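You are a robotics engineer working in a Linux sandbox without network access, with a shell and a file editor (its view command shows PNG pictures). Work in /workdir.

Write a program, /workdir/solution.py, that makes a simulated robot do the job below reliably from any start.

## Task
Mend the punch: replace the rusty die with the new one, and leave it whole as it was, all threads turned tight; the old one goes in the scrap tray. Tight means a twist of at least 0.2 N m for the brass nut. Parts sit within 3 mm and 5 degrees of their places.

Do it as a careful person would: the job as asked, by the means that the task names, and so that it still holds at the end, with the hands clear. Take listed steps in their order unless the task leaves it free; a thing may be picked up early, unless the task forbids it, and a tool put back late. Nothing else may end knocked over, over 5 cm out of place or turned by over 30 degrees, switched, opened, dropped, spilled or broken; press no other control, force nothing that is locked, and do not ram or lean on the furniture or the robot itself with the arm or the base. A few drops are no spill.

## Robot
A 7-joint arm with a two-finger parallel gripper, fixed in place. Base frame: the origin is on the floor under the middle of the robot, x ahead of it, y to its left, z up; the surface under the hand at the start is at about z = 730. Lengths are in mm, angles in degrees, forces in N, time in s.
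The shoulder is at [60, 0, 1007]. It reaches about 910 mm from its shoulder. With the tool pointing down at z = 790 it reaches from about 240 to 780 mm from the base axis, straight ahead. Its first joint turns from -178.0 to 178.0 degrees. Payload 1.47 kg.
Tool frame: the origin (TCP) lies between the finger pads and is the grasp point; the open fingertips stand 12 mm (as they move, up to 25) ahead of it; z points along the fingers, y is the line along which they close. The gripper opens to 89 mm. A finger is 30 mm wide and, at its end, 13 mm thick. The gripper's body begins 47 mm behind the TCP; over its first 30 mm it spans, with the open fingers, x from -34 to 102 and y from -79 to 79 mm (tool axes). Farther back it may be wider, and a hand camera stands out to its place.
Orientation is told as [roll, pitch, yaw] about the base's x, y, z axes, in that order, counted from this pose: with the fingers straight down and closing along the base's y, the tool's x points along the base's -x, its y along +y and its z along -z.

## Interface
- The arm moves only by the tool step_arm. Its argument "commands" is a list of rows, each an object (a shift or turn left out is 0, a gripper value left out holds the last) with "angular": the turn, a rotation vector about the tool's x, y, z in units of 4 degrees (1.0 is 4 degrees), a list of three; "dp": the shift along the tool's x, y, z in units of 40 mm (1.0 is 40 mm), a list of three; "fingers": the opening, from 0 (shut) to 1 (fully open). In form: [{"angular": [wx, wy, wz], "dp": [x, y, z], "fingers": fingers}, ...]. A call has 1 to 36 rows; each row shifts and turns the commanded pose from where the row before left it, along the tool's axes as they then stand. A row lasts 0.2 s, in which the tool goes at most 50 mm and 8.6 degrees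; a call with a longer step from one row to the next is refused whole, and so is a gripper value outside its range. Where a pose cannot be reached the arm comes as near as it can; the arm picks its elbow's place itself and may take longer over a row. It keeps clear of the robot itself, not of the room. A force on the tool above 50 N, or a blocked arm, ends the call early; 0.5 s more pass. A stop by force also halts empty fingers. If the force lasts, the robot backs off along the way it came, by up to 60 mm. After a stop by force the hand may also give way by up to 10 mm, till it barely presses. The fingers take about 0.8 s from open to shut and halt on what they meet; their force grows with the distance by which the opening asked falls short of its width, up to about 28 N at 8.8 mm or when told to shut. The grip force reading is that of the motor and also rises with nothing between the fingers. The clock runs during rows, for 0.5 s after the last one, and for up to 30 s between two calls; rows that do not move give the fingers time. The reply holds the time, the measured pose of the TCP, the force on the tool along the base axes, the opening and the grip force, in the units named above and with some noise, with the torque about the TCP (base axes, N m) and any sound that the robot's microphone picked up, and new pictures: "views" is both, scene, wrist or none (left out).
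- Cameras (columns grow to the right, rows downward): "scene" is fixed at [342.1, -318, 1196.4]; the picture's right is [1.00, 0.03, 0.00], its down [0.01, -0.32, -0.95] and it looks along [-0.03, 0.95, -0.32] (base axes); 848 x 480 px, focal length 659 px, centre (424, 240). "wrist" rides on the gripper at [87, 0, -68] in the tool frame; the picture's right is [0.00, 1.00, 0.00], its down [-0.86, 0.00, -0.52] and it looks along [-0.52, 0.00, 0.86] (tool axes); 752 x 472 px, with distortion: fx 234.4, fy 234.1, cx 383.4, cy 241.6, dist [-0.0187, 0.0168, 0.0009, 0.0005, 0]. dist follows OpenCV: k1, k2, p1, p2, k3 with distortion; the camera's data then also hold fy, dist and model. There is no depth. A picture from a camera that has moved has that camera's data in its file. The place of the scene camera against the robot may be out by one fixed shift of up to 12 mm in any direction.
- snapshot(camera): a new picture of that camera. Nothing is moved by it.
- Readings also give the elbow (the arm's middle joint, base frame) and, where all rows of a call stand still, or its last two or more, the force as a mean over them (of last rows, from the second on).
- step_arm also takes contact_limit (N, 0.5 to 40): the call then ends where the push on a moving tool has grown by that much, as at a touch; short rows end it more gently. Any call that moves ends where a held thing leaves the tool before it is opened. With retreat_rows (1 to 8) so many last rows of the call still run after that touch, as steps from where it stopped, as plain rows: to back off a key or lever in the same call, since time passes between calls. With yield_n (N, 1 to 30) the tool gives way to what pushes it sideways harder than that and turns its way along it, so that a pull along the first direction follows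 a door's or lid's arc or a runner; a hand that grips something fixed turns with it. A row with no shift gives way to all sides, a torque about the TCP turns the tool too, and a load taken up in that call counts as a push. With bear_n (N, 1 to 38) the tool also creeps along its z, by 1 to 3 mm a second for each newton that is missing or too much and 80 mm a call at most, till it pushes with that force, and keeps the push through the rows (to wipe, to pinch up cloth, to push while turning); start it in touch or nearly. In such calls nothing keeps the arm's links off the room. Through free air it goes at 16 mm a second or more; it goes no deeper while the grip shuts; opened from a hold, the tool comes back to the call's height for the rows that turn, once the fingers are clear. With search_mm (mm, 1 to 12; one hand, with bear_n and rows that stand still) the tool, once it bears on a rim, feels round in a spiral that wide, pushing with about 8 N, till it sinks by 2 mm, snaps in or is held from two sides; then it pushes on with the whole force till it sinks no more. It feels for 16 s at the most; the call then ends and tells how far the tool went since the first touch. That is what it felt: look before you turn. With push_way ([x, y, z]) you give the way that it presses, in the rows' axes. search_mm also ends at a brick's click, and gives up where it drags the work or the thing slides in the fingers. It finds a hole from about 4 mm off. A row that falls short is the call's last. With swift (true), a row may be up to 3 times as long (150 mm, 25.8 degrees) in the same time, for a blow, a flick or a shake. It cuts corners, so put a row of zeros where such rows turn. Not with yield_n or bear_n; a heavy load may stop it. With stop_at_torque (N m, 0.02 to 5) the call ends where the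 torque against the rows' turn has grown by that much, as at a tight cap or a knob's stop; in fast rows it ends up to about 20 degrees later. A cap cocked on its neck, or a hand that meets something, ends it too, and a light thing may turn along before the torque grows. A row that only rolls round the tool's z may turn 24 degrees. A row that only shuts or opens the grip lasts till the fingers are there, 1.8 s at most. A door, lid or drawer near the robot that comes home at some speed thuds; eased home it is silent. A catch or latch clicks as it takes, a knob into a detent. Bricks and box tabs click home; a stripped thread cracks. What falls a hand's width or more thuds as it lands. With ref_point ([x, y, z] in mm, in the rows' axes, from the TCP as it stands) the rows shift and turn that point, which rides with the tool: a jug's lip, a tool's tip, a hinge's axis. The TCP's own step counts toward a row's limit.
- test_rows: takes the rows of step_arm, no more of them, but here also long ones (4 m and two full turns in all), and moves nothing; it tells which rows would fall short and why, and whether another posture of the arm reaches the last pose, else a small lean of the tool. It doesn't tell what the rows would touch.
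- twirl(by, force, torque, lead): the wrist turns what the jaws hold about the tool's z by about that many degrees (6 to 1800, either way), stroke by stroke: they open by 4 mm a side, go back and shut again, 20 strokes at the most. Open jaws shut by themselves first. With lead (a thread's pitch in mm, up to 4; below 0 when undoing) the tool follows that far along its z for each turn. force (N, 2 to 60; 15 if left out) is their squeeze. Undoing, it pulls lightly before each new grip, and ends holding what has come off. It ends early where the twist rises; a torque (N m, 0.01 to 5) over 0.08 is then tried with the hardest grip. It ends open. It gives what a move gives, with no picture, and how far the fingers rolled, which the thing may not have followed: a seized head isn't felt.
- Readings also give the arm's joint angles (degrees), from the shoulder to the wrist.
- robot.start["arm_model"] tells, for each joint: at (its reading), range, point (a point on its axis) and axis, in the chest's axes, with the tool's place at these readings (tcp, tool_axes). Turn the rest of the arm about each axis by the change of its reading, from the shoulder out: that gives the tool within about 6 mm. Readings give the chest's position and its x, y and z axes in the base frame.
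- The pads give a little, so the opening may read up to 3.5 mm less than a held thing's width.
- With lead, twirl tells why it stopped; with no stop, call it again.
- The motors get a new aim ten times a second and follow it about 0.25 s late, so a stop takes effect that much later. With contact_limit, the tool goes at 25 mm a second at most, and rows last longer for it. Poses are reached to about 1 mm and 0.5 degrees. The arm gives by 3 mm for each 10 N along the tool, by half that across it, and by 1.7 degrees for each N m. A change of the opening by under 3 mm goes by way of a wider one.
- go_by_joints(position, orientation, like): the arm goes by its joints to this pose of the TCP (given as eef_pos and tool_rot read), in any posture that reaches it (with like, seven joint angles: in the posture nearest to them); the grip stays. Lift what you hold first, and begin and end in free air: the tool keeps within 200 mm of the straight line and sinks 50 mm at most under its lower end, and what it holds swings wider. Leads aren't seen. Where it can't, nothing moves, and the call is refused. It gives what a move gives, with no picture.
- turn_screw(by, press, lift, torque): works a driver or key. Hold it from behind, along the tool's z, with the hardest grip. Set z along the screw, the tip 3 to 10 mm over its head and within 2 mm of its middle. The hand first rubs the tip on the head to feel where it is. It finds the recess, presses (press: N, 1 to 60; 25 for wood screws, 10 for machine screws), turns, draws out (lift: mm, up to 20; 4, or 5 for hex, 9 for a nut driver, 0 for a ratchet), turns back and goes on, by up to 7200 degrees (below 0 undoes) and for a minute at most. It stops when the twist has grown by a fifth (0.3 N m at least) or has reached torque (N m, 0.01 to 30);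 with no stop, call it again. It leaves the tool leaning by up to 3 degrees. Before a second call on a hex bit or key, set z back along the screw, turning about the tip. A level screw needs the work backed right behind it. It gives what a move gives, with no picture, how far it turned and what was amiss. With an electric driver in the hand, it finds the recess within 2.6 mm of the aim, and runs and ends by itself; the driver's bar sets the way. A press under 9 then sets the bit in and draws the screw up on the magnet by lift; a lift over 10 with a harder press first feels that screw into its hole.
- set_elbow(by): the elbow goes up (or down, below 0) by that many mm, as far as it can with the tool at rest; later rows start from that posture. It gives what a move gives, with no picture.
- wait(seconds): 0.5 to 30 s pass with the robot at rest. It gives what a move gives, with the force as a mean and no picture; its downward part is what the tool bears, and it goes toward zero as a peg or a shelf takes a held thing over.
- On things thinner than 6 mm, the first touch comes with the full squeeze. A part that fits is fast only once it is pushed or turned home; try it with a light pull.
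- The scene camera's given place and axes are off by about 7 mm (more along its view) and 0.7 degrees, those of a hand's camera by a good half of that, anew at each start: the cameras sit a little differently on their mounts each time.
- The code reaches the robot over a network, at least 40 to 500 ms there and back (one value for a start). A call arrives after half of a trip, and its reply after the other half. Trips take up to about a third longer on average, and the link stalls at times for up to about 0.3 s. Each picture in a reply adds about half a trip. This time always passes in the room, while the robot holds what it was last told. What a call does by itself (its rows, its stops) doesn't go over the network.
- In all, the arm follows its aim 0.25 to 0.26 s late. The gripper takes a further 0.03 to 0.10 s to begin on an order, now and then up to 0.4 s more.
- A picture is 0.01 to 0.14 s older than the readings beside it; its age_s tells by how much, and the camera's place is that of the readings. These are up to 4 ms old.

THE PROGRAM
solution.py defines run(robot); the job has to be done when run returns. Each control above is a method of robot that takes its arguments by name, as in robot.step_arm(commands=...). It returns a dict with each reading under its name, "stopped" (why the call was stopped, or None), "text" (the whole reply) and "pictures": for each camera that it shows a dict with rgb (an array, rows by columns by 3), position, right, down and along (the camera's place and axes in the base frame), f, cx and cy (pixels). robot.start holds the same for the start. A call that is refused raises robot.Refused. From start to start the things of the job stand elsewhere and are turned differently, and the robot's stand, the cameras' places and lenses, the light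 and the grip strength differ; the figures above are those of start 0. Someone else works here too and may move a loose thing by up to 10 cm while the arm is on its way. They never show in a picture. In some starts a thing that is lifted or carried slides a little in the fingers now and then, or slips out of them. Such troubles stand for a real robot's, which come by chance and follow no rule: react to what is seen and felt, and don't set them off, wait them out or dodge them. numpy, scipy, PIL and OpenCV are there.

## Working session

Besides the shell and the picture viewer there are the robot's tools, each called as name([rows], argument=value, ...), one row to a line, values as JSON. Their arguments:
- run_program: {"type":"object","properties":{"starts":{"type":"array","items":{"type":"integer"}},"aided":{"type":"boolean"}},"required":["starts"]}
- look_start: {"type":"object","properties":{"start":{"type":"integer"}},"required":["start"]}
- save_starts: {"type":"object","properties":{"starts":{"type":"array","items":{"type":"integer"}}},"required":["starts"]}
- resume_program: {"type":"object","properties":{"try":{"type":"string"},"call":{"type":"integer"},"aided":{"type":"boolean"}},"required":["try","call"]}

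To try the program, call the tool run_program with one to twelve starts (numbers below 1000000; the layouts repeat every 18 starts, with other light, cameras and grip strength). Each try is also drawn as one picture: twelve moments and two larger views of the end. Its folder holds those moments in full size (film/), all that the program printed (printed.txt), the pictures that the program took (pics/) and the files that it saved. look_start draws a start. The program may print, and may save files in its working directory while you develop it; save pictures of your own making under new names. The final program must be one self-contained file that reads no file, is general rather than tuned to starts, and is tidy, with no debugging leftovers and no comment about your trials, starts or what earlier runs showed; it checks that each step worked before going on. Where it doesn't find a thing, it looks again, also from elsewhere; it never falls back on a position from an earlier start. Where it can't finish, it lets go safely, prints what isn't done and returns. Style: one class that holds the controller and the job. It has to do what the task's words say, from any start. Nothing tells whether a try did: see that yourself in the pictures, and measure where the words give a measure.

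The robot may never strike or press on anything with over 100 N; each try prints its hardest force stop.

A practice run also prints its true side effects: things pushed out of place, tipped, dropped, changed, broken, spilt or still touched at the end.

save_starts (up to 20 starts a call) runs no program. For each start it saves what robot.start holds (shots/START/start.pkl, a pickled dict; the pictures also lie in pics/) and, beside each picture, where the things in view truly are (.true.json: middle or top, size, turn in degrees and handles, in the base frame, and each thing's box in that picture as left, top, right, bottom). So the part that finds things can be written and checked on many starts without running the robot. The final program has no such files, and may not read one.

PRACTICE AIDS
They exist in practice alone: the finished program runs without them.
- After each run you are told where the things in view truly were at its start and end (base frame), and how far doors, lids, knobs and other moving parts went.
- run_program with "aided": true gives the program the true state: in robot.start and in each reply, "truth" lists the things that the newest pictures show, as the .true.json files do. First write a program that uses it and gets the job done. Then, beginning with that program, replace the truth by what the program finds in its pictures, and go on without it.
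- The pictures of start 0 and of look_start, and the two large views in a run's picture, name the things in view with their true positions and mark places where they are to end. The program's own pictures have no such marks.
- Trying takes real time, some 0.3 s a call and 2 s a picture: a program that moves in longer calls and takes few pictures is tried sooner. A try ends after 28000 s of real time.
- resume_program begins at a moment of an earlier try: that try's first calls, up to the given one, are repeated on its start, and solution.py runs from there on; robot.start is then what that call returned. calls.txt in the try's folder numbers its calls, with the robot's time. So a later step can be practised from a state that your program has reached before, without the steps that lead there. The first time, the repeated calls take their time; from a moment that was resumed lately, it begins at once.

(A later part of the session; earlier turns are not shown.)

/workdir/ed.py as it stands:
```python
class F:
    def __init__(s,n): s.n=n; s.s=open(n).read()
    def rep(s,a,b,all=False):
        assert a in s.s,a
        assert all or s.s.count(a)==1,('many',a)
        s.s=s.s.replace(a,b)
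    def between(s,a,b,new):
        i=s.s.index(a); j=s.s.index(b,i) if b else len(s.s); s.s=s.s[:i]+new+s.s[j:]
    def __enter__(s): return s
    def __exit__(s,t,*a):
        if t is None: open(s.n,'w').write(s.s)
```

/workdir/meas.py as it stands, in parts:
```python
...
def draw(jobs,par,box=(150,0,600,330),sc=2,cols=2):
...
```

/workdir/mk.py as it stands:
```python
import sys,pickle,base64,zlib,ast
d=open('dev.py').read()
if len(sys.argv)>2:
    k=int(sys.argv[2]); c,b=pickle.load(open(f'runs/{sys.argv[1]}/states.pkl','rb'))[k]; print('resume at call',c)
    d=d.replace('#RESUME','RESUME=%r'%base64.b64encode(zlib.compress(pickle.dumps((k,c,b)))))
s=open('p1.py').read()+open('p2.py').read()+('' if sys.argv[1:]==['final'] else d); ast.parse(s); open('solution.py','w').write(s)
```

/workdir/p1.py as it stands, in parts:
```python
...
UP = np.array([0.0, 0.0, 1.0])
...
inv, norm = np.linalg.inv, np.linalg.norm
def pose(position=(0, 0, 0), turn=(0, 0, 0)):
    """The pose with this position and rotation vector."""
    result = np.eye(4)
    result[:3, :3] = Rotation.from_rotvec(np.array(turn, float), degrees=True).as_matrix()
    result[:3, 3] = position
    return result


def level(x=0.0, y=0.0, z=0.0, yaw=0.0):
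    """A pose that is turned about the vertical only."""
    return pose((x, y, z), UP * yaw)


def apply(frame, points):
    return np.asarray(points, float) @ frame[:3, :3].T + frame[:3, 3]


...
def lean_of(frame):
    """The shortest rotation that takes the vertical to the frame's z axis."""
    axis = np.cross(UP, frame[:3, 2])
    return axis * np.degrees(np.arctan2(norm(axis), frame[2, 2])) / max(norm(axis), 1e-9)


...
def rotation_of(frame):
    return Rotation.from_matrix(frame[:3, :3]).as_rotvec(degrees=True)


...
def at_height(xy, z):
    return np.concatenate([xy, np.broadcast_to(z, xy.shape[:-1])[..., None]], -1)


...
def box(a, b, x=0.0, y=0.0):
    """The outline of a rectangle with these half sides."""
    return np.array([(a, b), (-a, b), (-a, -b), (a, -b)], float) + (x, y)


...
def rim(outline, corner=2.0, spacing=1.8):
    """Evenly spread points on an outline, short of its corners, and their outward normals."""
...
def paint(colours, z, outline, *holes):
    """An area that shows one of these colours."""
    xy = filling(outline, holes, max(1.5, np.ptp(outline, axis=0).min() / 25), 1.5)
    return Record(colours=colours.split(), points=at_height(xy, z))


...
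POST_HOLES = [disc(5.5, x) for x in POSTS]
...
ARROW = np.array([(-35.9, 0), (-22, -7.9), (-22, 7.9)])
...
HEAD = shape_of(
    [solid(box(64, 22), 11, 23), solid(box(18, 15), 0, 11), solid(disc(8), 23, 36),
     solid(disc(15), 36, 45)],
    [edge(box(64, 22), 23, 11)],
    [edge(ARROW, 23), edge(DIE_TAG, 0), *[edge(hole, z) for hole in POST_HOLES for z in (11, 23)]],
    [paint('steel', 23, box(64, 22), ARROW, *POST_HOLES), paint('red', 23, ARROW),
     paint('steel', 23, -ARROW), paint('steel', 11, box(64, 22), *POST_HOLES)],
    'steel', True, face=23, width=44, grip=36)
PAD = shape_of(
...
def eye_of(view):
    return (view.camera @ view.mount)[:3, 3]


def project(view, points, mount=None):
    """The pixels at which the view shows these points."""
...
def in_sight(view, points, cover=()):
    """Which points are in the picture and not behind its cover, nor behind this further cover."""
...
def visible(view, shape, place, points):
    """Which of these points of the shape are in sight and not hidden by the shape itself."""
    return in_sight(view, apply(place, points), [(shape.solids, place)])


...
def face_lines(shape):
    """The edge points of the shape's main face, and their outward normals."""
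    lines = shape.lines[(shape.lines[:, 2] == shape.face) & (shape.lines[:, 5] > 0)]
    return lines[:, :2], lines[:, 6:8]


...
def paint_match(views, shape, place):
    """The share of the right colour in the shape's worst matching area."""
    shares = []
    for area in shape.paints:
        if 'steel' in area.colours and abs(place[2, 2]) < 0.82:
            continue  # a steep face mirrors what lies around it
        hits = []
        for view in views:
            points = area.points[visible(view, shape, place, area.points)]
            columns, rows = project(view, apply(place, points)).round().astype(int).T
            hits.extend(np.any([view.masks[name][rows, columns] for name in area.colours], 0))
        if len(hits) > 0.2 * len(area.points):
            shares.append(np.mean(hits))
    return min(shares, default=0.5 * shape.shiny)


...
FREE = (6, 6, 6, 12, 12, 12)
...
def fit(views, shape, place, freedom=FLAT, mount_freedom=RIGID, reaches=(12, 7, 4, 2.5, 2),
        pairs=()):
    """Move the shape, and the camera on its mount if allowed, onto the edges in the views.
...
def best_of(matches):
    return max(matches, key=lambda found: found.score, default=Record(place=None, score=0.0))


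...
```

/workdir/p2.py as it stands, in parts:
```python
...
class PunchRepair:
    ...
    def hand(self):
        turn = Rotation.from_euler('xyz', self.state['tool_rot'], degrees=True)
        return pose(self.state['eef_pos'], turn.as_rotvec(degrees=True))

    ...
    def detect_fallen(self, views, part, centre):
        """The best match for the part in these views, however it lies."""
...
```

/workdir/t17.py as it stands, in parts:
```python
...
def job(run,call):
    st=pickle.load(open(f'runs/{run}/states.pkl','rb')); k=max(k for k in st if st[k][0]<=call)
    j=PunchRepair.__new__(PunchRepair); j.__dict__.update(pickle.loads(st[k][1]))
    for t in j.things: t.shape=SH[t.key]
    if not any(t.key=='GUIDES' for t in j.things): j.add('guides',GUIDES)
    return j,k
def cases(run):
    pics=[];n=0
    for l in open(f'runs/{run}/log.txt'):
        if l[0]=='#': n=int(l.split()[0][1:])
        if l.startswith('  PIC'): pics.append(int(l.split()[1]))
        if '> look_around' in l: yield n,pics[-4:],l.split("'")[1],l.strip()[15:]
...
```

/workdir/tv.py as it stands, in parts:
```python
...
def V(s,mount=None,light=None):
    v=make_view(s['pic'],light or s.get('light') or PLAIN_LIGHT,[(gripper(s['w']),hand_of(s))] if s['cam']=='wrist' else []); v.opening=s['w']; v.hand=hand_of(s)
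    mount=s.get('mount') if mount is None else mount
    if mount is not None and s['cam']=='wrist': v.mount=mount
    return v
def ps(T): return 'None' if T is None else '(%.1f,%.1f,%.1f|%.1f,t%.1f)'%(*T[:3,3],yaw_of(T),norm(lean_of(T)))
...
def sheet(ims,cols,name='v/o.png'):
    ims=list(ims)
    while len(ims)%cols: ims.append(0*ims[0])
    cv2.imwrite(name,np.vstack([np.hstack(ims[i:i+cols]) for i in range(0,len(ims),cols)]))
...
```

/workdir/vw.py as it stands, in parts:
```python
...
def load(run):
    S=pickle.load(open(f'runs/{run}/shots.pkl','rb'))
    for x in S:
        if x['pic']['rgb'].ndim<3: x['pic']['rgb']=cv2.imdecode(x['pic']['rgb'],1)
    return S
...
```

View /workdir/v/o.png

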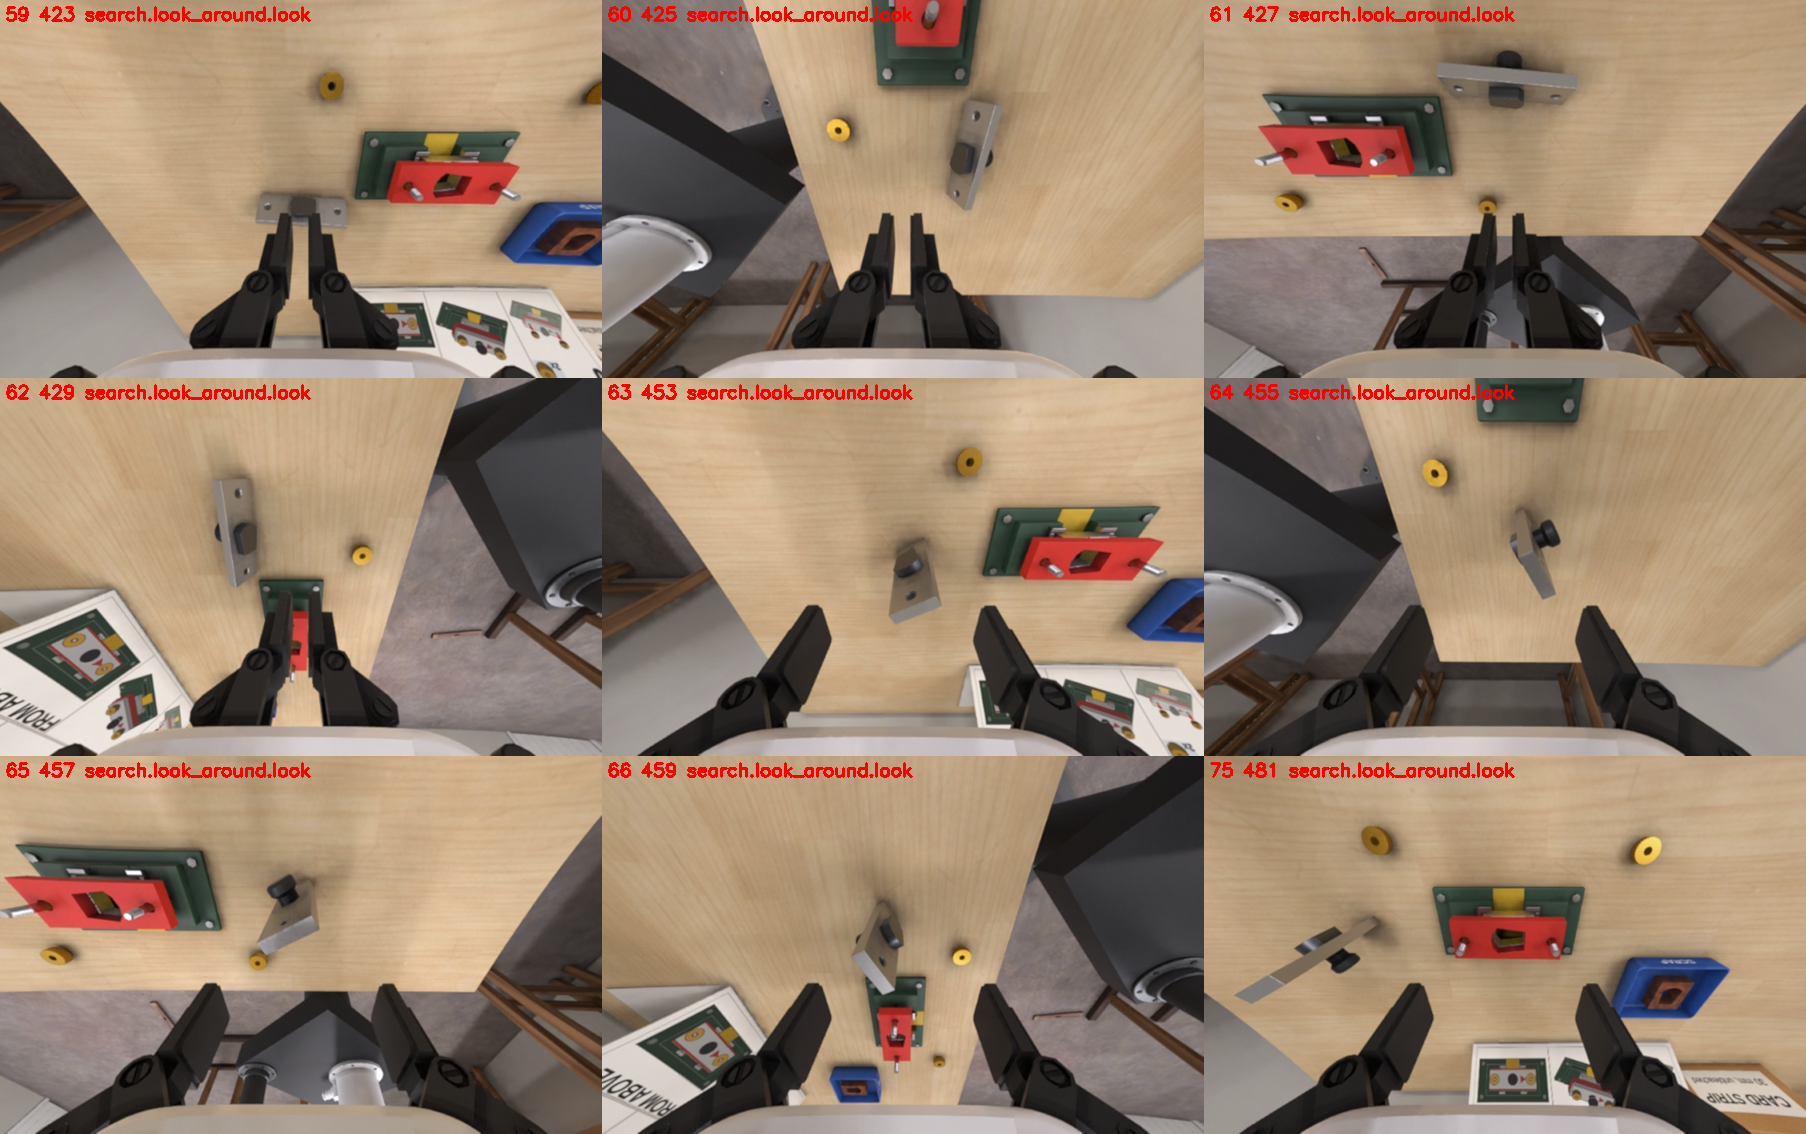

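```bash
cd /workdir && cat > t23.py <<'EOF'
import t17,sys
from t17 import *
run='048_start202'; S=load(run); ims=[]
def parts(views,f):
    out=[]
    for area in HEAD.paints[:2]:
        hits=[]
        for view in views:
            p=area.points[visible(view,HEAD,f.place,area.points)]
            c,r=project(view,apply(f.place,p)).round().astype(int).T
            hits.append((len(p),round(float(np.mean(np.any([view.masks[m][r,c] for m in area.colours],0))),2) if len(p) else None))
        out.append(hits)
    n=sum(len(p.weights) for p in f.pairs)
    return 'score %.2f paint %.2f seen %.2f'%(f.score,paint_match(views,HEAD,f.place),n/len(face_lines(HEAD)[0])),[(len(p.weights),round(float(p.weights.mean()),2)) for p in f.pairs],out[1]
for n,idx,name,old in cases(run):
    if name!='head': continue
    j,k=job(run,n); views=[V(S[i]) for i in idx]
    if idx[0]<63: g=j.punch@pose((172.4,44.4,28.3))@pose(turn=(-113*np.cos(np.radians(-4.5)),-113*np.sin(np.radians(-4.5)),0))@level(yaw=-4.5)
    else: g=j.punch@level(209.4,-10.1,64.1,-61.5)@pose(turn=(90,0,0))@level(yaw=90)@pose((0,0,0))
    best=None
    for yaw in ((0,) if idx[0]<63 else (0,90,180,270)):
        gg=g if idx[0]<63 else j.punch@level(199.3,10.1,64,119+yaw)@pose(turn=(0,90,0))@pose((0,0,-22.5))
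        for t in (0,180):
            f=fit(views,HEAD,gg@level(yaw=t),FREE,reaches=(9,5,3,2))
            if f.pairs and (yaw%180==90 or idx[0]<63 or 1) and (best is None or f.score>best.score): best=f
    if best: print(n,idx,old,'->',ps(inv(j.punch)@best.place),*parts(views,best),flush=True)
    if idx[0] in(59,63): ims+=[draw(v,[(HEAD,best.place)],(110,110),2) for v in views]
sheet(ims,4)
EOF
OMP_NUM_THREADS=1 python t23.py
```

```text
392 [43, 44, 45, 46] 'head', '(120.0,-11.2,86.6|71.2,t92.4)', 0.1) -> (172.4,44.4,28.1|-4.1,t112.4) score 0.63 paint 0.50 seen 3.50 [(131, 0.92), (142, 0.89), (168, 0.95), (168, 0.87)] [(0, None), (0, None), (0, None), (0, None)]
401 [47, 48, 49, 50] 'head', '(-91.2,-20.7,104.1|-89.9,t96.6)', 0.17) -> (177.8,46.8,25.4|-5.0,t114.1) score 0.66 paint 0.50 seen 0.56 [(97, 0.92)] [(0, None), (0, None), (0, None), (0, None)]
410 [51, 52, 53, 54] 'head', '(-12.2,-2.2,68.4|122.9,t173.5)', 0.03) -> (172.1,44.6,28.1|-4.5,t112.2) score 0.62 paint 0.50 seen 3.58 [(129, 0.82), (168, 0.87), (168, 0.97), (158, 0.93)] [(0, None), (0, None), (0, None), (0, None)]
420 [55, 56, 57, 58] 'head', '(173.0,44.5,27.9|-4.6,t113.5)', 0.58) -> (173.0,44.5,27.9|-4.6,t113.5) score 0.68 paint 0.50 seen 2.13 [(168, 0.91), (168, 0.98), (34, 0.87)] [(0, None), (0, None), (0, None), (0, None)]
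429 [59, 60, 61, 62] 'head', '(172.4,44.4,28.3|-4.2,t112.1)', 0.61) -> (172.5,44.4,28.3|-4.2,t112.1) score 0.63 paint 0.50 seen 3.40 [(88, 0.85), (168, 0.86), (168, 0.94), (168, 0.89)] [(0, None), (0, None), (0, None), (0, None)]
459 [63, 64, 65, 66] 'head', '(93.3,26.4,68.2|82.8,t96.6)', 0.19) -> (187.8,26.8,63.0|117.1,t87.5) score 0.34 paint 0.50 seen 1.89 [(74, 0.33), (62, 0.5), (116, 0.66), (77, 0.5)] [(0, None), (0, None), (0, None), (2, 0.0)]
469 [67, 68, 69, 70] 'head', '(193.4,24.1,63.4|28.1,t96.0)', 0.39) -> (192.6,31.9,72.8|65.8,t89.1) score 0.56 paint 0.50 seen 0.43 [(74, 0.9)] [(0, None), (0, None), (0, None), (0, None)]
478 [71, 72, 73, 74] 'head', '(117.8,-78.2,80.7|-159.6,t110.1)', 0.08) -> (187.8,27.4,63.5|115.4,t88.2) score 0.30 paint 0.50 seen 1.89 [(73, 0.34), (61, 0.48), (116, 0.67), (78, 0.42)] [(0, None), (0, None), (0, None), (1, 0.0)]
487 [75, 76, 77, 78] 'head', '(209.4,-10.1,64.1|-61.5,t90.0)', 0.53) -> (209.4,-10.1,64.1|-61.5,t90.0) score 0.53 paint 0.40 seen 1.34 [(66, 1.0), (104, 0.86), (64, 0.92)] [(0, None), (25, 0.0), (17, 1.0), (0, None)]
496 [79, 80, 81, 82] 'head', '(89.6,50.7,59.8|17.9,t75.9)', 0.18) -> (188.1,26.9,62.9|117.1,t87.3) score 0.33 paint 0.50 seen 1.89 [(74, 0.31), (62, 0.48), (116, 0.6), (77, 0.48)] [(0, None), (0, None), (0, None), (2, 0.0)]
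```

View /workdir/v/o.png

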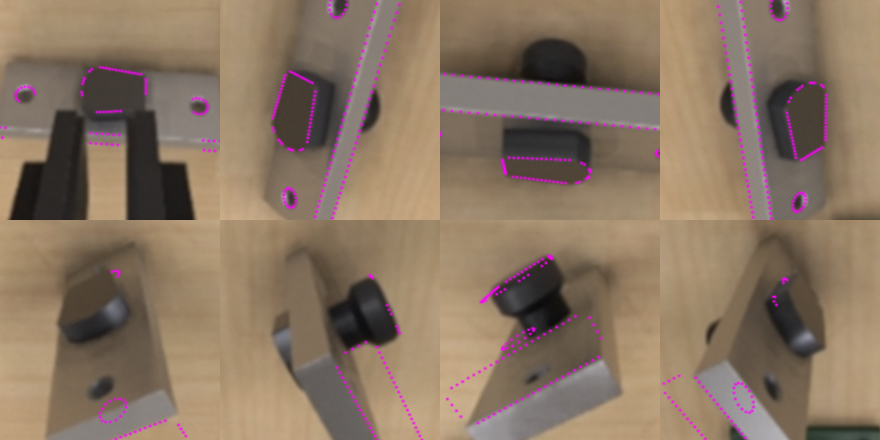

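```bash
cd /workdir && cat > t23.py <<'EOF'
import t17,sys
from t17 import *
run='048_start202'; S=load(run); ims=[]
def parts(views,f):
    out=[]
    for area in HEAD.paints[:2]:
        hits=[]
        for view in views:
            p=area.points[visible(view,HEAD,f.place,area.points)]
            c,r=project(view,apply(f.place,p)).round().astype(int).T
            hits.append((len(p),round(float(np.mean(np.any([view.masks[m][r,c] for m in area.colours],0))),2) if len(p) else None))
        out.append(hits)
    n=sum(len(p.weights) for p in f.pairs)
    return 'score %.2f paint %.2f seen %.2f'%(f.score,paint_match(views,HEAD,f.place),n/len(face_lines(HEAD)[0])),[(len(p.weights),round(float(p.weights.mean()),2)) for p in f.pairs],out[1]
for n,idx,name,old in cases(run):
    if name!='head' or idx[0]<63: continue
    j,k=job(run,n); views=[V(S[i]) for i in idx]
    for t in (0,180):
        gg=j.punch@level(199.3,10.1,64,-61.5+180)@pose(turn=(0,0,0))
        d=np.array([209.4-199.3,-10.1-10.1,0]); d/=norm(d); R=np.array([UP,np.cross(-d,UP),-d]).T
        g=np.eye(4); g[:3,:3]=R; g[:3,3]=(209.4,-10.1,64.1)
        best=fit(views,HEAD,j.punch@g@level(yaw=t),FREE,reaches=(9,5,3,2))
        if best.pairs: print(n,idx,t,'->',ps(inv(j.punch)@best.place),*parts(views,best),flush=True)
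        if idx[0] in(63,75) and t==0: ims+=[draw(v,[(HEAD,best.place)],(110,110),2) for v in views]
    if idx[0]==63:
        ims+=[cv2.resize(cv2.getRectSubPix((np.dstack([v.masks['steel'],v.masks['wood'],v.masks['red']])*255).astype(np.uint8),(110,110),tuple(map(float,project(v,apply(best.place,[0,0,23]))))),None,fx=2,fy=2) for v in views]
sheet([cv2.resize(i,None,fx=1.6,fy=1.6) for i in ims],4)
EOF
OMP_NUM_THREADS=1 python t23.py
```

```text
459 [63, 64, 65, 66] 0 -> (209.7,-10.0,63.9|-61.9,t89.7) score 0.00 paint 0.00 seen 2.48 [(132, 0.87), (101, 0.65), (83, 0.83), (116, 0.85)] [(0, None), (19, 0.0), (1, 0.0), (0, None)]
459 [63, 64, 65, 66] 180 -> (209.9,-9.9,63.8|118.0,t89.7) score 0.00 paint 0.00 seen 2.61 [(130, 0.85), (114, 0.7), (95, 0.7), (116, 0.88)] [(0, None), (25, 0.0), (25, 0.0), (0, None)]
469 [67, 68, 69, 70] 0 -> (208.6,-10.1,63.5|-54.2,t87.1) score 0.00 paint 0.00 seen 0.20 [(34, 0.91)] [(0, None), (25, 0.0), (0, None), (0, None)]
469 [67, 68, 69, 70] 180 -> (208.5,-8.7,62.4|117.9,t87.6) score 0.08 paint 0.50 seen 0.10 [(18, 0.79)] [(0, None), (0, None), (0, None), (0, None)]
478 [71, 72, 73, 74] 0 -> (209.7,-9.9,63.9|-61.9,t89.6) score 0.00 paint 0.00 seen 2.51 [(132, 0.88), (99, 0.75), (86, 0.86), (119, 0.82)] [(0, None), (16, 0.0), (5, 0.0), (0, None)]
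478 [71, 72, 73, 74] 180 -> (209.8,-9.8,63.8|118.1,t89.6) score 0.00 paint 0.00 seen 2.66 [(132, 0.82), (114, 0.75), (97, 0.77), (119, 0.85)] [(0, None), (25, 0.0), (25, 0.0), (0, None)]
487 [75, 76, 77, 78] 0 -> (209.4,-10.1,64.1|-61.5,t90.0) score 0.53 paint 0.40 seen 1.34 [(66, 1.0), (104, 0.86), (64, 0.92)] [(0, None), (25, 0.0), (17, 1.0), (0, None)]
487 [75, 76, 77, 78] 180 -> (208.3,-10.5,63.9|119.2,t89.8) score 0.00 paint 0.00 seen 1.44 [(70, 0.98), (109, 0.74), (72, 0.65)] [(0, None), (25, 0.0), (25, 0.0), (0, None)]
496 [79, 80, 81, 82] 0 -> (209.8,-9.8,63.7|-61.7,t89.8) score 0.00 paint 0.00 seen 2.48 [(132, 0.86), (101, 0.64), (83, 0.85), (116, 0.91)] [(0, None), (19, 0.0), (1, 0.0), (0, None)]
496 [79, 80, 81, 82] 180 -> (209.6,-9.9,63.7|118.5,t89.8) score 0.00 paint 0.00 seen 2.63 [(132, 0.81), (114, 0.68), (95, 0.71), (116, 0.88)] [(0, None), (25, 0.0), (25, 0.0), (0, None)]
```

View /workdir/v/o.png

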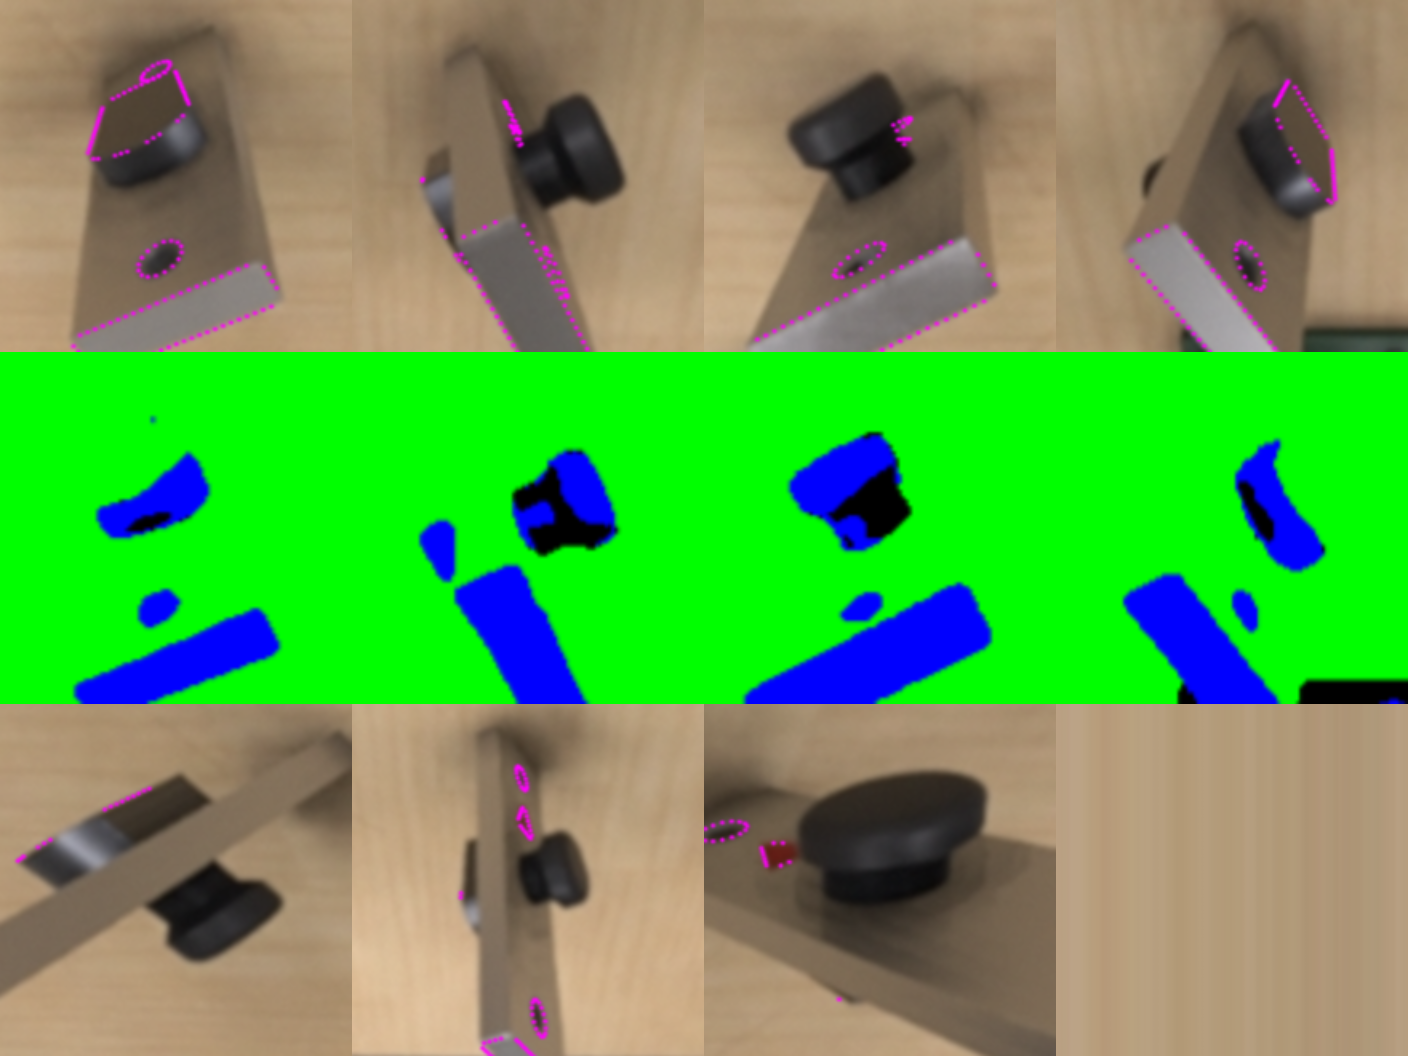

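```bash
cd /workdir && cp p1.py p1_v048.py && cat > e_.py <<'EOF'
from ed import F
with F('p1.py') as f:
    f.rep('''    return Record(colours=colours.split(), points=at_height(xy, z))
''','''    return Record(colours=colours.split(), points=at_height(xy, z), normals=UP)


def side_paint(colours, z, outline):
    """The same for a line around the sides of a prism."""
    xy, normals = rim(outline, 3)
    return Record(colours=colours.split(), points=at_height(xy, z), normals=at_height(normals, 0))
''')
    f.rep('''     paint('steel', 23, -ARROW), paint('steel', 11, box(64, 22), *POST_HOLES)],
''','''     paint('steel', 23, -ARROW), paint('steel', 11, box(64, 22), *POST_HOLES),
     side_paint('steel', 17, box(64, 22))],
''')
    f.between('''        if 'steel' in area.colours and abs(place[2, 2]) < 0.82:''','''            columns, rows = project(view, apply(place, points))''',
'''        hits, true_colour = [], True
        if 'steel' in area.colours:  # a steep face mirrors what lies around it
            true_colour = abs(area.normals @ place[2, :3]) > 0.82
        for view in views:
            rays = apply(inv(place), eye_of(view)) - area.points
            frontal = abs((rays * area.normals).sum(1)) > 0.3 * norm(rays, axis=1)
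            points = area.points[true_colour & frontal & visible(view, shape, place, area.points)]
''')
EOF
python e_.py; cat > t24.py <<'EOF'
import t17,sys
from t17 import *
run=sys.argv[1]; S=load(run); ims=[]
_cb=colour_blobs; _lp=likely_poses
def cb(charts,centre,*a):
    b=_cb(charts,centre,*a); print('   blobs',[(len(x),apply(inv(j.punch),x.mean(0)).round().tolist()) for x in b])
    ims.extend(cv2.cvtColor(np.clip(127+127*c.votes,0,255).astype(np.uint8),cv2.COLOR_GRAY2BGR)[::-1] for c in charts); return b
def lp(*a,**k):
    o=_lp(*a,**k); print('     poses',[ps(inv(j.punch)@p) for p in o]); return o
t17.colour_blobs=cb; t17.likely_poses=lp
for n,idx,name,old in cases(run):
    if name!='head': continue
    j,k=job(run,n); part=j.head; part.astray=True; views=[V(S[i]) for i in idx]
    f=j.detect_fallen(views,part,views[0].hand[:3,3])
    print(n,old,'->',ps(None if f.place is None else inv(j.punch)@f.place),'%.2f'%f.score,flush=True)
sheet(ims[:4]+ims[8:12]+ims[20:24],4)
EOF
OMP_NUM_THREADS=1 python t24.py 048_start202
```

```text
   blobs [(748, [165.0, 66.0, 26.0]), (78, [102.0, -174.0, 12.0]), (12, [84.0, -38.0, 10.0]), (11, [87.0, 41.0, 11.0])]
     poses ['(172.3,53.4,30.8|177.1,t139.3)', '(172.9,68.9,-9.4|0.8,t1.3)', '(172.2,58.1,29.6|-15.3,t156.6)']
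     poses ['(44.3,-172.0,30.7|-0.9,t136.6)', '(47.0,-178.6,28.8|170.5,t158.8)', '(52.8,-195.4,3.6|-179.8,t38.2)']
     poses ['(113.0,-9.2,82.3|74.1,t94.7)', '(121.0,-56.0,78.8|112.1,t93.5)', '(121.1,-27.2,76.3|-90.0,t81.2)']
     poses ['(175.1,75.0,3.5|-4.4,t38.9)', '(173.1,69.0,22.1|0.6,t0.0)', '(167.6,75.7,5.2|175.8,t40.6)']
392 'head', '(120.0,-11.2,86.6|71.2,t92.4)', 0.1) -> (112.3,-19.9,75.0|80.8,t86.2) 0.22
   blobs [(124, [-225.0, -172.0, 13.0]), (211, [-207.0, 268.0, 17.0]), (9, [-83.0, -39.0, 10.0]), (537, [-131.0, -171.0, 19.0])]
     poses ['(-174.6,-174.4,29.7|1.6,t142.8)', '(-197.1,-195.1,9.8|179.1,t49.2)', '(-164.1,-197.1,9.9|-179.4,t52.7)']
     poses ['(-189.9,282.7,25.9|8.6,t168.3)', '(-195.4,278.7,29.0|6.0,t164.4)', '(-178.1,287.9,-7.6|179.8,t9.7)']
     poses ['(-85.7,-47.9,68.1|-116.9,t70.7)', '(-93.8,-66.6,75.9|91.0,t99.3)', '(-78.3,-38.5,66.2|-116.9,t80.5)']
     poses ['(-181.8,-195.5,3.9|-179.9,t39.0)', '(-180.8,-195.9,12.7|178.3,t55.3)', '(-166.1,-174.2,32.2|1.4,t146.1)']
401 'head', '(-91.2,-20.7,104.1|-89.9,t96.6)', 0.17) -> (-92.0,-63.2,74.1|-87.9,t94.2) 0.23
   blobs [(952, [150.0, 66.0, 26.0]), (10, [231.0, 64.0, 38.0]), (13, [83.0, -38.0, 10.0]), (786, [126.0, -170.0, 19.0])]
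     poses ['(173.8,75.2,4.7|-4.4,t40.8)', '(166.4,72.7,-3.0|174.3,t23.5)', '(164.9,67.3,22.1|174.0,t0.0)']
     poses ['(172.4,75.4,2.0|-5.9,t35.7)', '(171.0,61.9,26.2|0.3,t166.3)', '(166.4,68.6,24.5|-2.8,t171.9)']
     poses ['(95.0,38.0,38.6|24.6,t76.1)', '(88.8,-95.7,67.9|93.2,t110.6)', '(65.5,-71.0,72.2|-87.8,t98.0)']
     poses ['(108.2,-194.8,2.9|178.7,t36.7)', '(110.4,-190.7,-6.8|0.4,t14.4)', '(115.6,-195.8,3.2|0.3,t38.6)']
410 'head', '(-12.2,-2.2,68.4|122.9,t173.5)', 0.03) -> (82.7,-99.1,68.1|-93.6,t111.8) 0.25
   blobs [(145, [-8.0, -172.0, 13.0]), (223, [13.0, 271.0, 17.0]), (126, [132.0, 72.0, 24.0]), (12, [85.0, -38.0, 9.0])]
     poses ['(-50.3,-172.0,29.4|0.5,t132.4)', '(-28.8,-194.5,0.1|0.5,t31.3)', '(-41.7,-195.1,2.6|-179.6,t35.9)']
     poses ['(8.2,290.2,-7.5|1.2,t7.4)', '(17.0,285.8,26.6|27.2,t170.8)', '(9.9,282.9,0.2|0.8,t11.2)']
     poses ['(177.0,53.3,29.2|-3.9,t139.0)', '(170.2,43.7,36.6|176.3,t123.8)', '(172.1,71.2,6.7|-4.9,t36.0)']
     poses ['(70.9,-5.5,91.1|90.9,t98.3)', '(85.8,-34.6,81.4|77.3,t77.1)', '(77.3,-31.2,85.4|81.8,t74.7)']
420 'head', '(173.0,44.5,27.9|-4.6,t113.5)', 0.58) -> (173.0,44.5,27.9|-4.6,t113.6) 0.72
   blobs [(682, [160.0, 66.0, 24.0]), (15, [96.0, 56.0, 7.0]), (12, [83.0, -38.0, 10.0]), (957, [90.0, -170.0, 19.0])]
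     poses ['(173.0,75.8,4.7|-3.8,t41.0)', '(170.1,66.4,-12.0|-5.2,t0.0)', '(163.7,65.2,23.9|-38.3,t177.7)']
     poses ['(171.4,76.6,4.4|-4.1,t41.1)', '(169.4,66.2,-10.5|-4.1,t0.1)', '(169.8,64.8,26.8|-179.6,t163.2)']
     poses ['(83.1,-43.6,95.4|-98.2,t105.4)', '(70.3,-85.0,88.9|94.1,t84.6)', '(129.4,1.4,68.3|112.7,t99.5)']
     poses ['(83.7,-194.4,1.5|-0.7,t33.8)', '(83.4,-189.9,-4.0|179.2,t17.3)', '(76.6,-169.9,30.5|-4.8,t131.1)']
429 'head', '(172.4,44.4,28.3|-4.2,t112.1)', 0.61) -> (81.5,-78.3,87.1|-88.6,t76.7) 0.33
   blobs [(32, [200.0, 5.0, 126.0]), (430, [133.0, -172.0, 14.0]), (15, [84.0, -38.0, 11.0]), (11, [84.0, 38.0, 9.0])]
     poses ['(207.1,-5.1,62.2|-61.5,t84.8)', '(200.6,-1.5,61.8|-62.4,t79.4)', '(212.2,-11.2,64.2|117.5,t91.7)']
     poses ['(105.4,-172.3,32.3|166.8,t142.5)', '(110.2,-195.3,4.8|-2.3,t43.4)', '(119.3,-182.7,-11.7|-0.2,t0.9)']
     poses ['(38.1,-72.9,66.5|102.1,t95.7)', '(84.8,-85.6,68.4|-91.9,t104.2)', '(76.8,-49.5,59.5|-45.7,t75.7)']
     poses ['(67.5,58.5,72.5|-136.5,t80.7)', '(108.9,38.7,75.6|-144.0,t102.1)', '(67.5,41.3,73.0|-123.5,t90.2)']
459 'head', '(93.3,26.4,68.2|82.8,t96.6)', 0.19) -> (209.7,-10.0,63.9|-61.9,t89.7) 0.70
   blobs [(612, [-167.0, -172.0, 14.0]), (308, [-253.0, -172.0, 12.0]), (138, [-310.0, -172.0, 12.0]), (687, [-195.0, 269.0, 16.0])]
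     poses ['(-205.5,-168.8,30.0|-0.6,t125.7)', '(-176.3,-172.2,29.7|0.4,t133.4)', '(-214.1,-196.2,9.0|179.0,t52.8)']
     poses ['(-194.7,-171.5,28.6|179.7,t129.5)', '(-205.3,-194.5,0.7|-0.3,t33.5)', '(-194.0,-192.5,17.1|179.1,t55.5)']
     poses ['(-243.5,-169.0,29.4|-1.4,t127.1)', '(-256.7,-196.1,7.8|-179.6,t49.6)', '(-237.6,-174.7,28.8|-177.9,t141.9)']
     poses ['(-190.5,287.2,-2.5|3.2,t16.5)', '(-168.7,281.5,26.7|179.2,t164.1)', '(-199.0,284.6,-5.7|4.7,t8.6)']
469 'head', '(193.4,24.1,63.4|28.1,t96.0)', 0.39) -> (-195.6,-164.6,26.2|-176.7,t106.7) 0.04
   blobs [(30, [200.0, 4.0, 126.0]), (410, [145.0, -172.0, 14.0]), (15, [83.0, -39.0, 10.0]), (223, [491.0, 60.0, 24.0])]
     poses ['(202.6,-2.8,62.6|119.2,t81.0)', '(194.4,21.6,63.8|119.1,t91.5)', '(201.7,17.6,61.4|111.0,t65.8)']
     poses ['(116.7,-177.7,28.7|-179.3,t154.3)', '(124.7,-183.3,-11.9|179.9,t0.0)', '(117.4,-183.0,22.3|-1.5,t0.0)']
     poses ['(61.8,-60.1,77.7|-72.2,t104.2)', '(35.8,-98.9,68.2|23.5,t92.1)', '(83.5,-51.4,59.1|105.7,t79.0)']
     poses ['(507.5,84.6,35.4|-101.0,t152.3)', '(509.0,105.0,34.1|-104.4,t151.5)', '(483.1,90.8,12.5|-83.8,t28.3)']
478 'head', '(117.8,-78.2,80.7|-159.6,t110.1)', 0.08) -> (209.7,-9.9,63.9|-61.8,t89.6) 0.72
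   blobs [(729, [40.0, 274.0, 18.0]), (688, [-53.0, -172.0, 14.0]), (258, [19.0, -172.0, 14.0]), (602, [-40.0, 268.0, 19.0])]
     poses ['(13.9,290.3,-5.0|0.6,t12.5)', '(9.8,278.5,31.5|-25.3,t168.8)', '(4.6,284.0,-1.9|0.4,t9.6)']
     poses ['(-23.6,-195.5,5.9|179.8,t43.1)', '(-16.8,-172.5,31.3|-1.2,t139.8)', '(-33.1,-178.8,28.3|1.2,t157.2)']
     poses ['(-21.9,-196.3,8.9|-179.6,t50.3)', '(-35.8,-194.0,14.0|-179.9,t52.3)', '(-34.3,-192.4,-2.7|0.2,t23.3)']
     poses ['(15.0,285.6,26.2|169.0,t170.7)', '(6.2,289.8,-5.7|-177.4,t10.2)', '(12.6,277.6,32.8|-170.9,t171.0)']
487 'head', '(209.4,-10.1,64.1|-61.5,t90.0)', 0.53) -> (11.3,279.2,-0.5|-93.6,t5.4) 0.03
   blobs [(30, [200.0, 4.0, 126.0]), (372, [132.0, -172.0, 13.0]), (11, [84.0, 39.0, 9.0]), (12, [84.0, -38.0, 11.0])]
     poses ['(209.0,4.5,61.0|111.3,t78.5)', '(207.0,-1.7,62.3|-61.2,t82.2)', '(210.2,-10.2,63.6|-60.9,t90.3)']
     poses ['(101.3,-196.4,3.3|179.9,t41.6)', '(112.7,-174.8,29.6|-2.1,t142.5)', '(107.7,-195.8,10.6|178.0,t53.9)']
     poses ['(22.5,15.0,41.2|-14.4,t109.2)', '(108.8,41.0,75.6|-152.1,t101.5)', '(53.2,32.5,74.8|0.5,t97.7)']
     poses ['(34.6,-61.5,84.7|135.9,t107.3)', '(77.2,-51.9,57.3|140.8,t72.1)', '(80.4,-37.4,62.8|-68.2,t87.9)']
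496 'head', '(89.6,50.7,59.8|17.9,t75.9)', 0.18) -> (209.8,-9.8,63.7|-61.7,t89.8) 0.70
```

View /workdir/v/o.png

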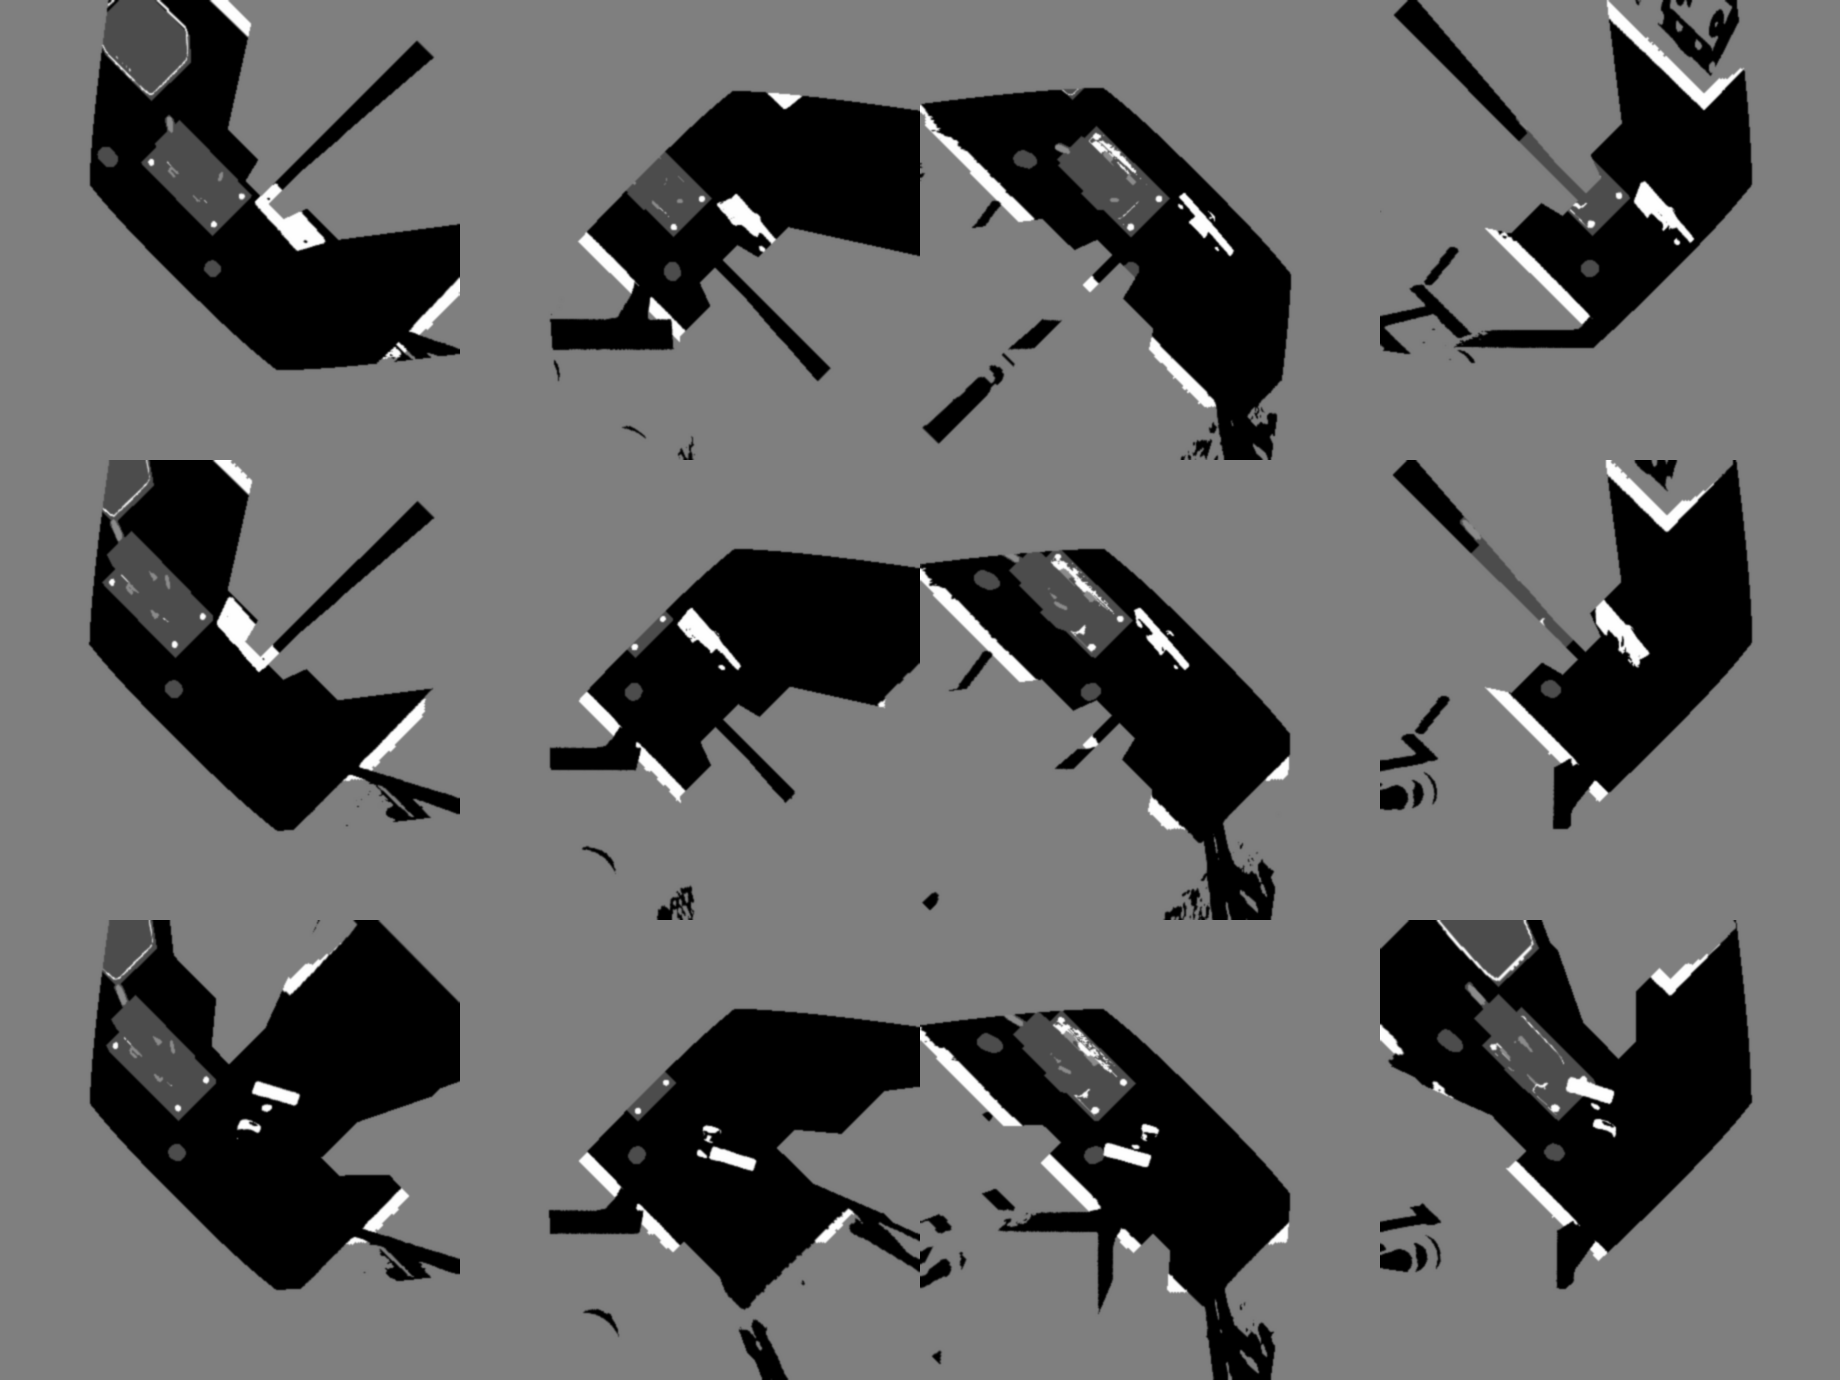

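```bash
cd /workdir && cat > e_.py <<'EOF'
from ed import F
with F('p1.py') as f:
    f.between('''def fit_any_way(''',None,'''def settled(shape, place, floor):
    """The pose into which the shape would tip from this one, on a bare floor."""
    points = (shape.hull - shape.middle) @ place[:3, :3].T
    faces = ConvexHull(points).equations
    *down, offset = faces[np.argmin(30 * faces[:, 2] - faces[:, 3])]
    tip = pose(turn=-lean_of(-np.outer(down, UP)))
    x, y, _ = apply(place, shape.middle)
    return (level(x, y, floor - offset) @ tip @ pose(turn=rotation_of(place))
            @ pose(-shape.middle))


def fit_any_way(views, shape, places, floor):
    """The best of the fits from these guesses, each also turned round, upside down and settled."""
    matches = []
    for place, flip, yaw in product(places, (0, 180), range(0, max(shape.turn, 1), 90)):
        turned = place @ pose(shape.middle, (flip, 0, 0)) @ level(yaw=yaw) @ pose(-shape.middle)
        for guess in (turned, settled(shape, turned, floor)):
            found = fit(views, shape, guess, FREE, reaches=(9, 5, 3, 2))
            found.score -= 0.05 * max(floor - 2 - apply(found.place, shape.hull)[:, 2].min(), 0)
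            matches.append(found)
    return best_of(matches)


''')
EOF
python e_.py; time OMP_NUM_THREADS=1 python t17.py 048_start202 047_start204
```

```text
start202 198 'nut', '(39.2,-67.9,-0.5|112.7,t2.0)', 0.9) -> (39.2,-68.8,-0.4|62.1,t4.2) 0.89 4s
start202 219 'nut', '(-33.9,-133.0,-0.7|153.2,t1.1)', 0.87) -> (-33.8,-133.0,-0.5|160.6,t1.7) 0.87 4s
start202 305 'new die', '(84.7,125.2,-1.0|-165.5,t0.8)', 0.92) -> (84.7,125.2,-1.0|-165.5,t0.8) 0.92 4s
start202 348 'pad', '(-195.2,-0.4,-1.1|-19.6,t0.8)', 0.89) -> (-195.2,-0.4,-1.1|-19.6,t0.8) 0.89 8s
start202 392 'head', '(120.0,-11.2,86.6|71.2,t92.4)', 0.1) -> (172.4,44.3,28.1|-4.0,t112.4) 0.71 71s
start202 401 'head', '(-91.2,-20.7,104.1|-89.9,t96.6)', 0.17) -> (0.6,-0.8,42.3|16.1,t171.3) 0.54 63s
start202 410 'head', '(-12.2,-2.2,68.4|122.9,t173.5)', 0.03) -> (-1.1,-0.9,42.9|-151.8,t173.6) 0.73 61s
start202 420 'head', '(173.0,44.5,27.9|-4.6,t113.5)', 0.58) -> (173.0,44.5,27.9|-4.7,t113.5) 0.72 45s
start202 429 'head', '(172.4,44.4,28.3|-4.2,t112.1)', 0.61) -> (172.5,44.4,28.3|-4.2,t112.1) 0.73 17s
start202 459 'head', '(93.3,26.4,68.2|82.8,t96.6)', 0.19) -> (209.7,-10.0,63.9|-61.9,t89.7) 0.70 71s
start202 469 'head', '(193.4,24.1,63.4|28.1,t96.0)', 0.39) -> (2.3,-0.7,43.1|-14.4,t174.3) 0.65 66s
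start202 478 'head', '(117.8,-78.2,80.7|-159.6,t110.1)', 0.08) -> (209.7,-9.9,63.9|-61.8,t89.6) 0.72 61s
start202 487 'head', '(209.4,-10.1,64.1|-61.5,t90.0)', 0.53) -> (-1.3,-1.5,48.2|-20.7,t164.0) 0.59 64s
Still running in the background as job /tmp/bash_jobs.1000/c4c51f44f251 (pid 5184).
```

```bash
cd /workdir && kill -- -$(cat /tmp/bash_jobs.1000/c4c51f44f251/pid) 2>/dev/null; cat > e_.py <<'EOF'
from ed import F
with F('p1.py') as f:
    f.between('''def fit_any_way(''',None,'''def fit_any_way(views, shape, places, floor):
    """The best of the fits from these guesses, each also turned round, upside down and settled.

    A fit that sinks into the floor, or is buried in other things, counts for less.
    """
    matches = []
    for place, flip, yaw in product(places, (0, 180), range(0, max(shape.turn, 1), 90)):
        turned = place @ pose(shape.middle, (flip, 0, 0)) @ level(yaw=yaw) @ pose(-shape.middle)
        for guess in (turned, settled(shape, turned, floor)):
            found = fit(views, shape, guess, FREE, reaches=(9, 5, 3, 2))
            points = apply(found.place, shape.hull)
            exposed = np.any([in_sight(view, points) for view in views], 0).mean()
            found.score *= min(1.0, exposed / 0.45)
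            found.score -= 0.05 * max(floor - 2 - points[:, 2].min(), 0)
            matches.append(found)
    return best_of(matches)


''')
EOF
python e_.py; R=$(grep -l "look_around (" runs/04[0-8]*/log.txt | cut -d/ -f2); echo $R | wc -w; A=$(echo $R | tr ' ' '\n' | tac | awk 'NR%2==0'); B=$(echo $R | tr ' ' '\n' | tac | awk 'NR%2==1'); (OMP_NUM_THREADS=1 nohup python t17.py $A > o1.txt 2>&1 &) ; (OMP_NUM_THREADS=1 nohup python t17.py $B > o2.txt 2>&1 &); python mk.py && cat exp_bal2.py >> solution.py
```

```text
31
```

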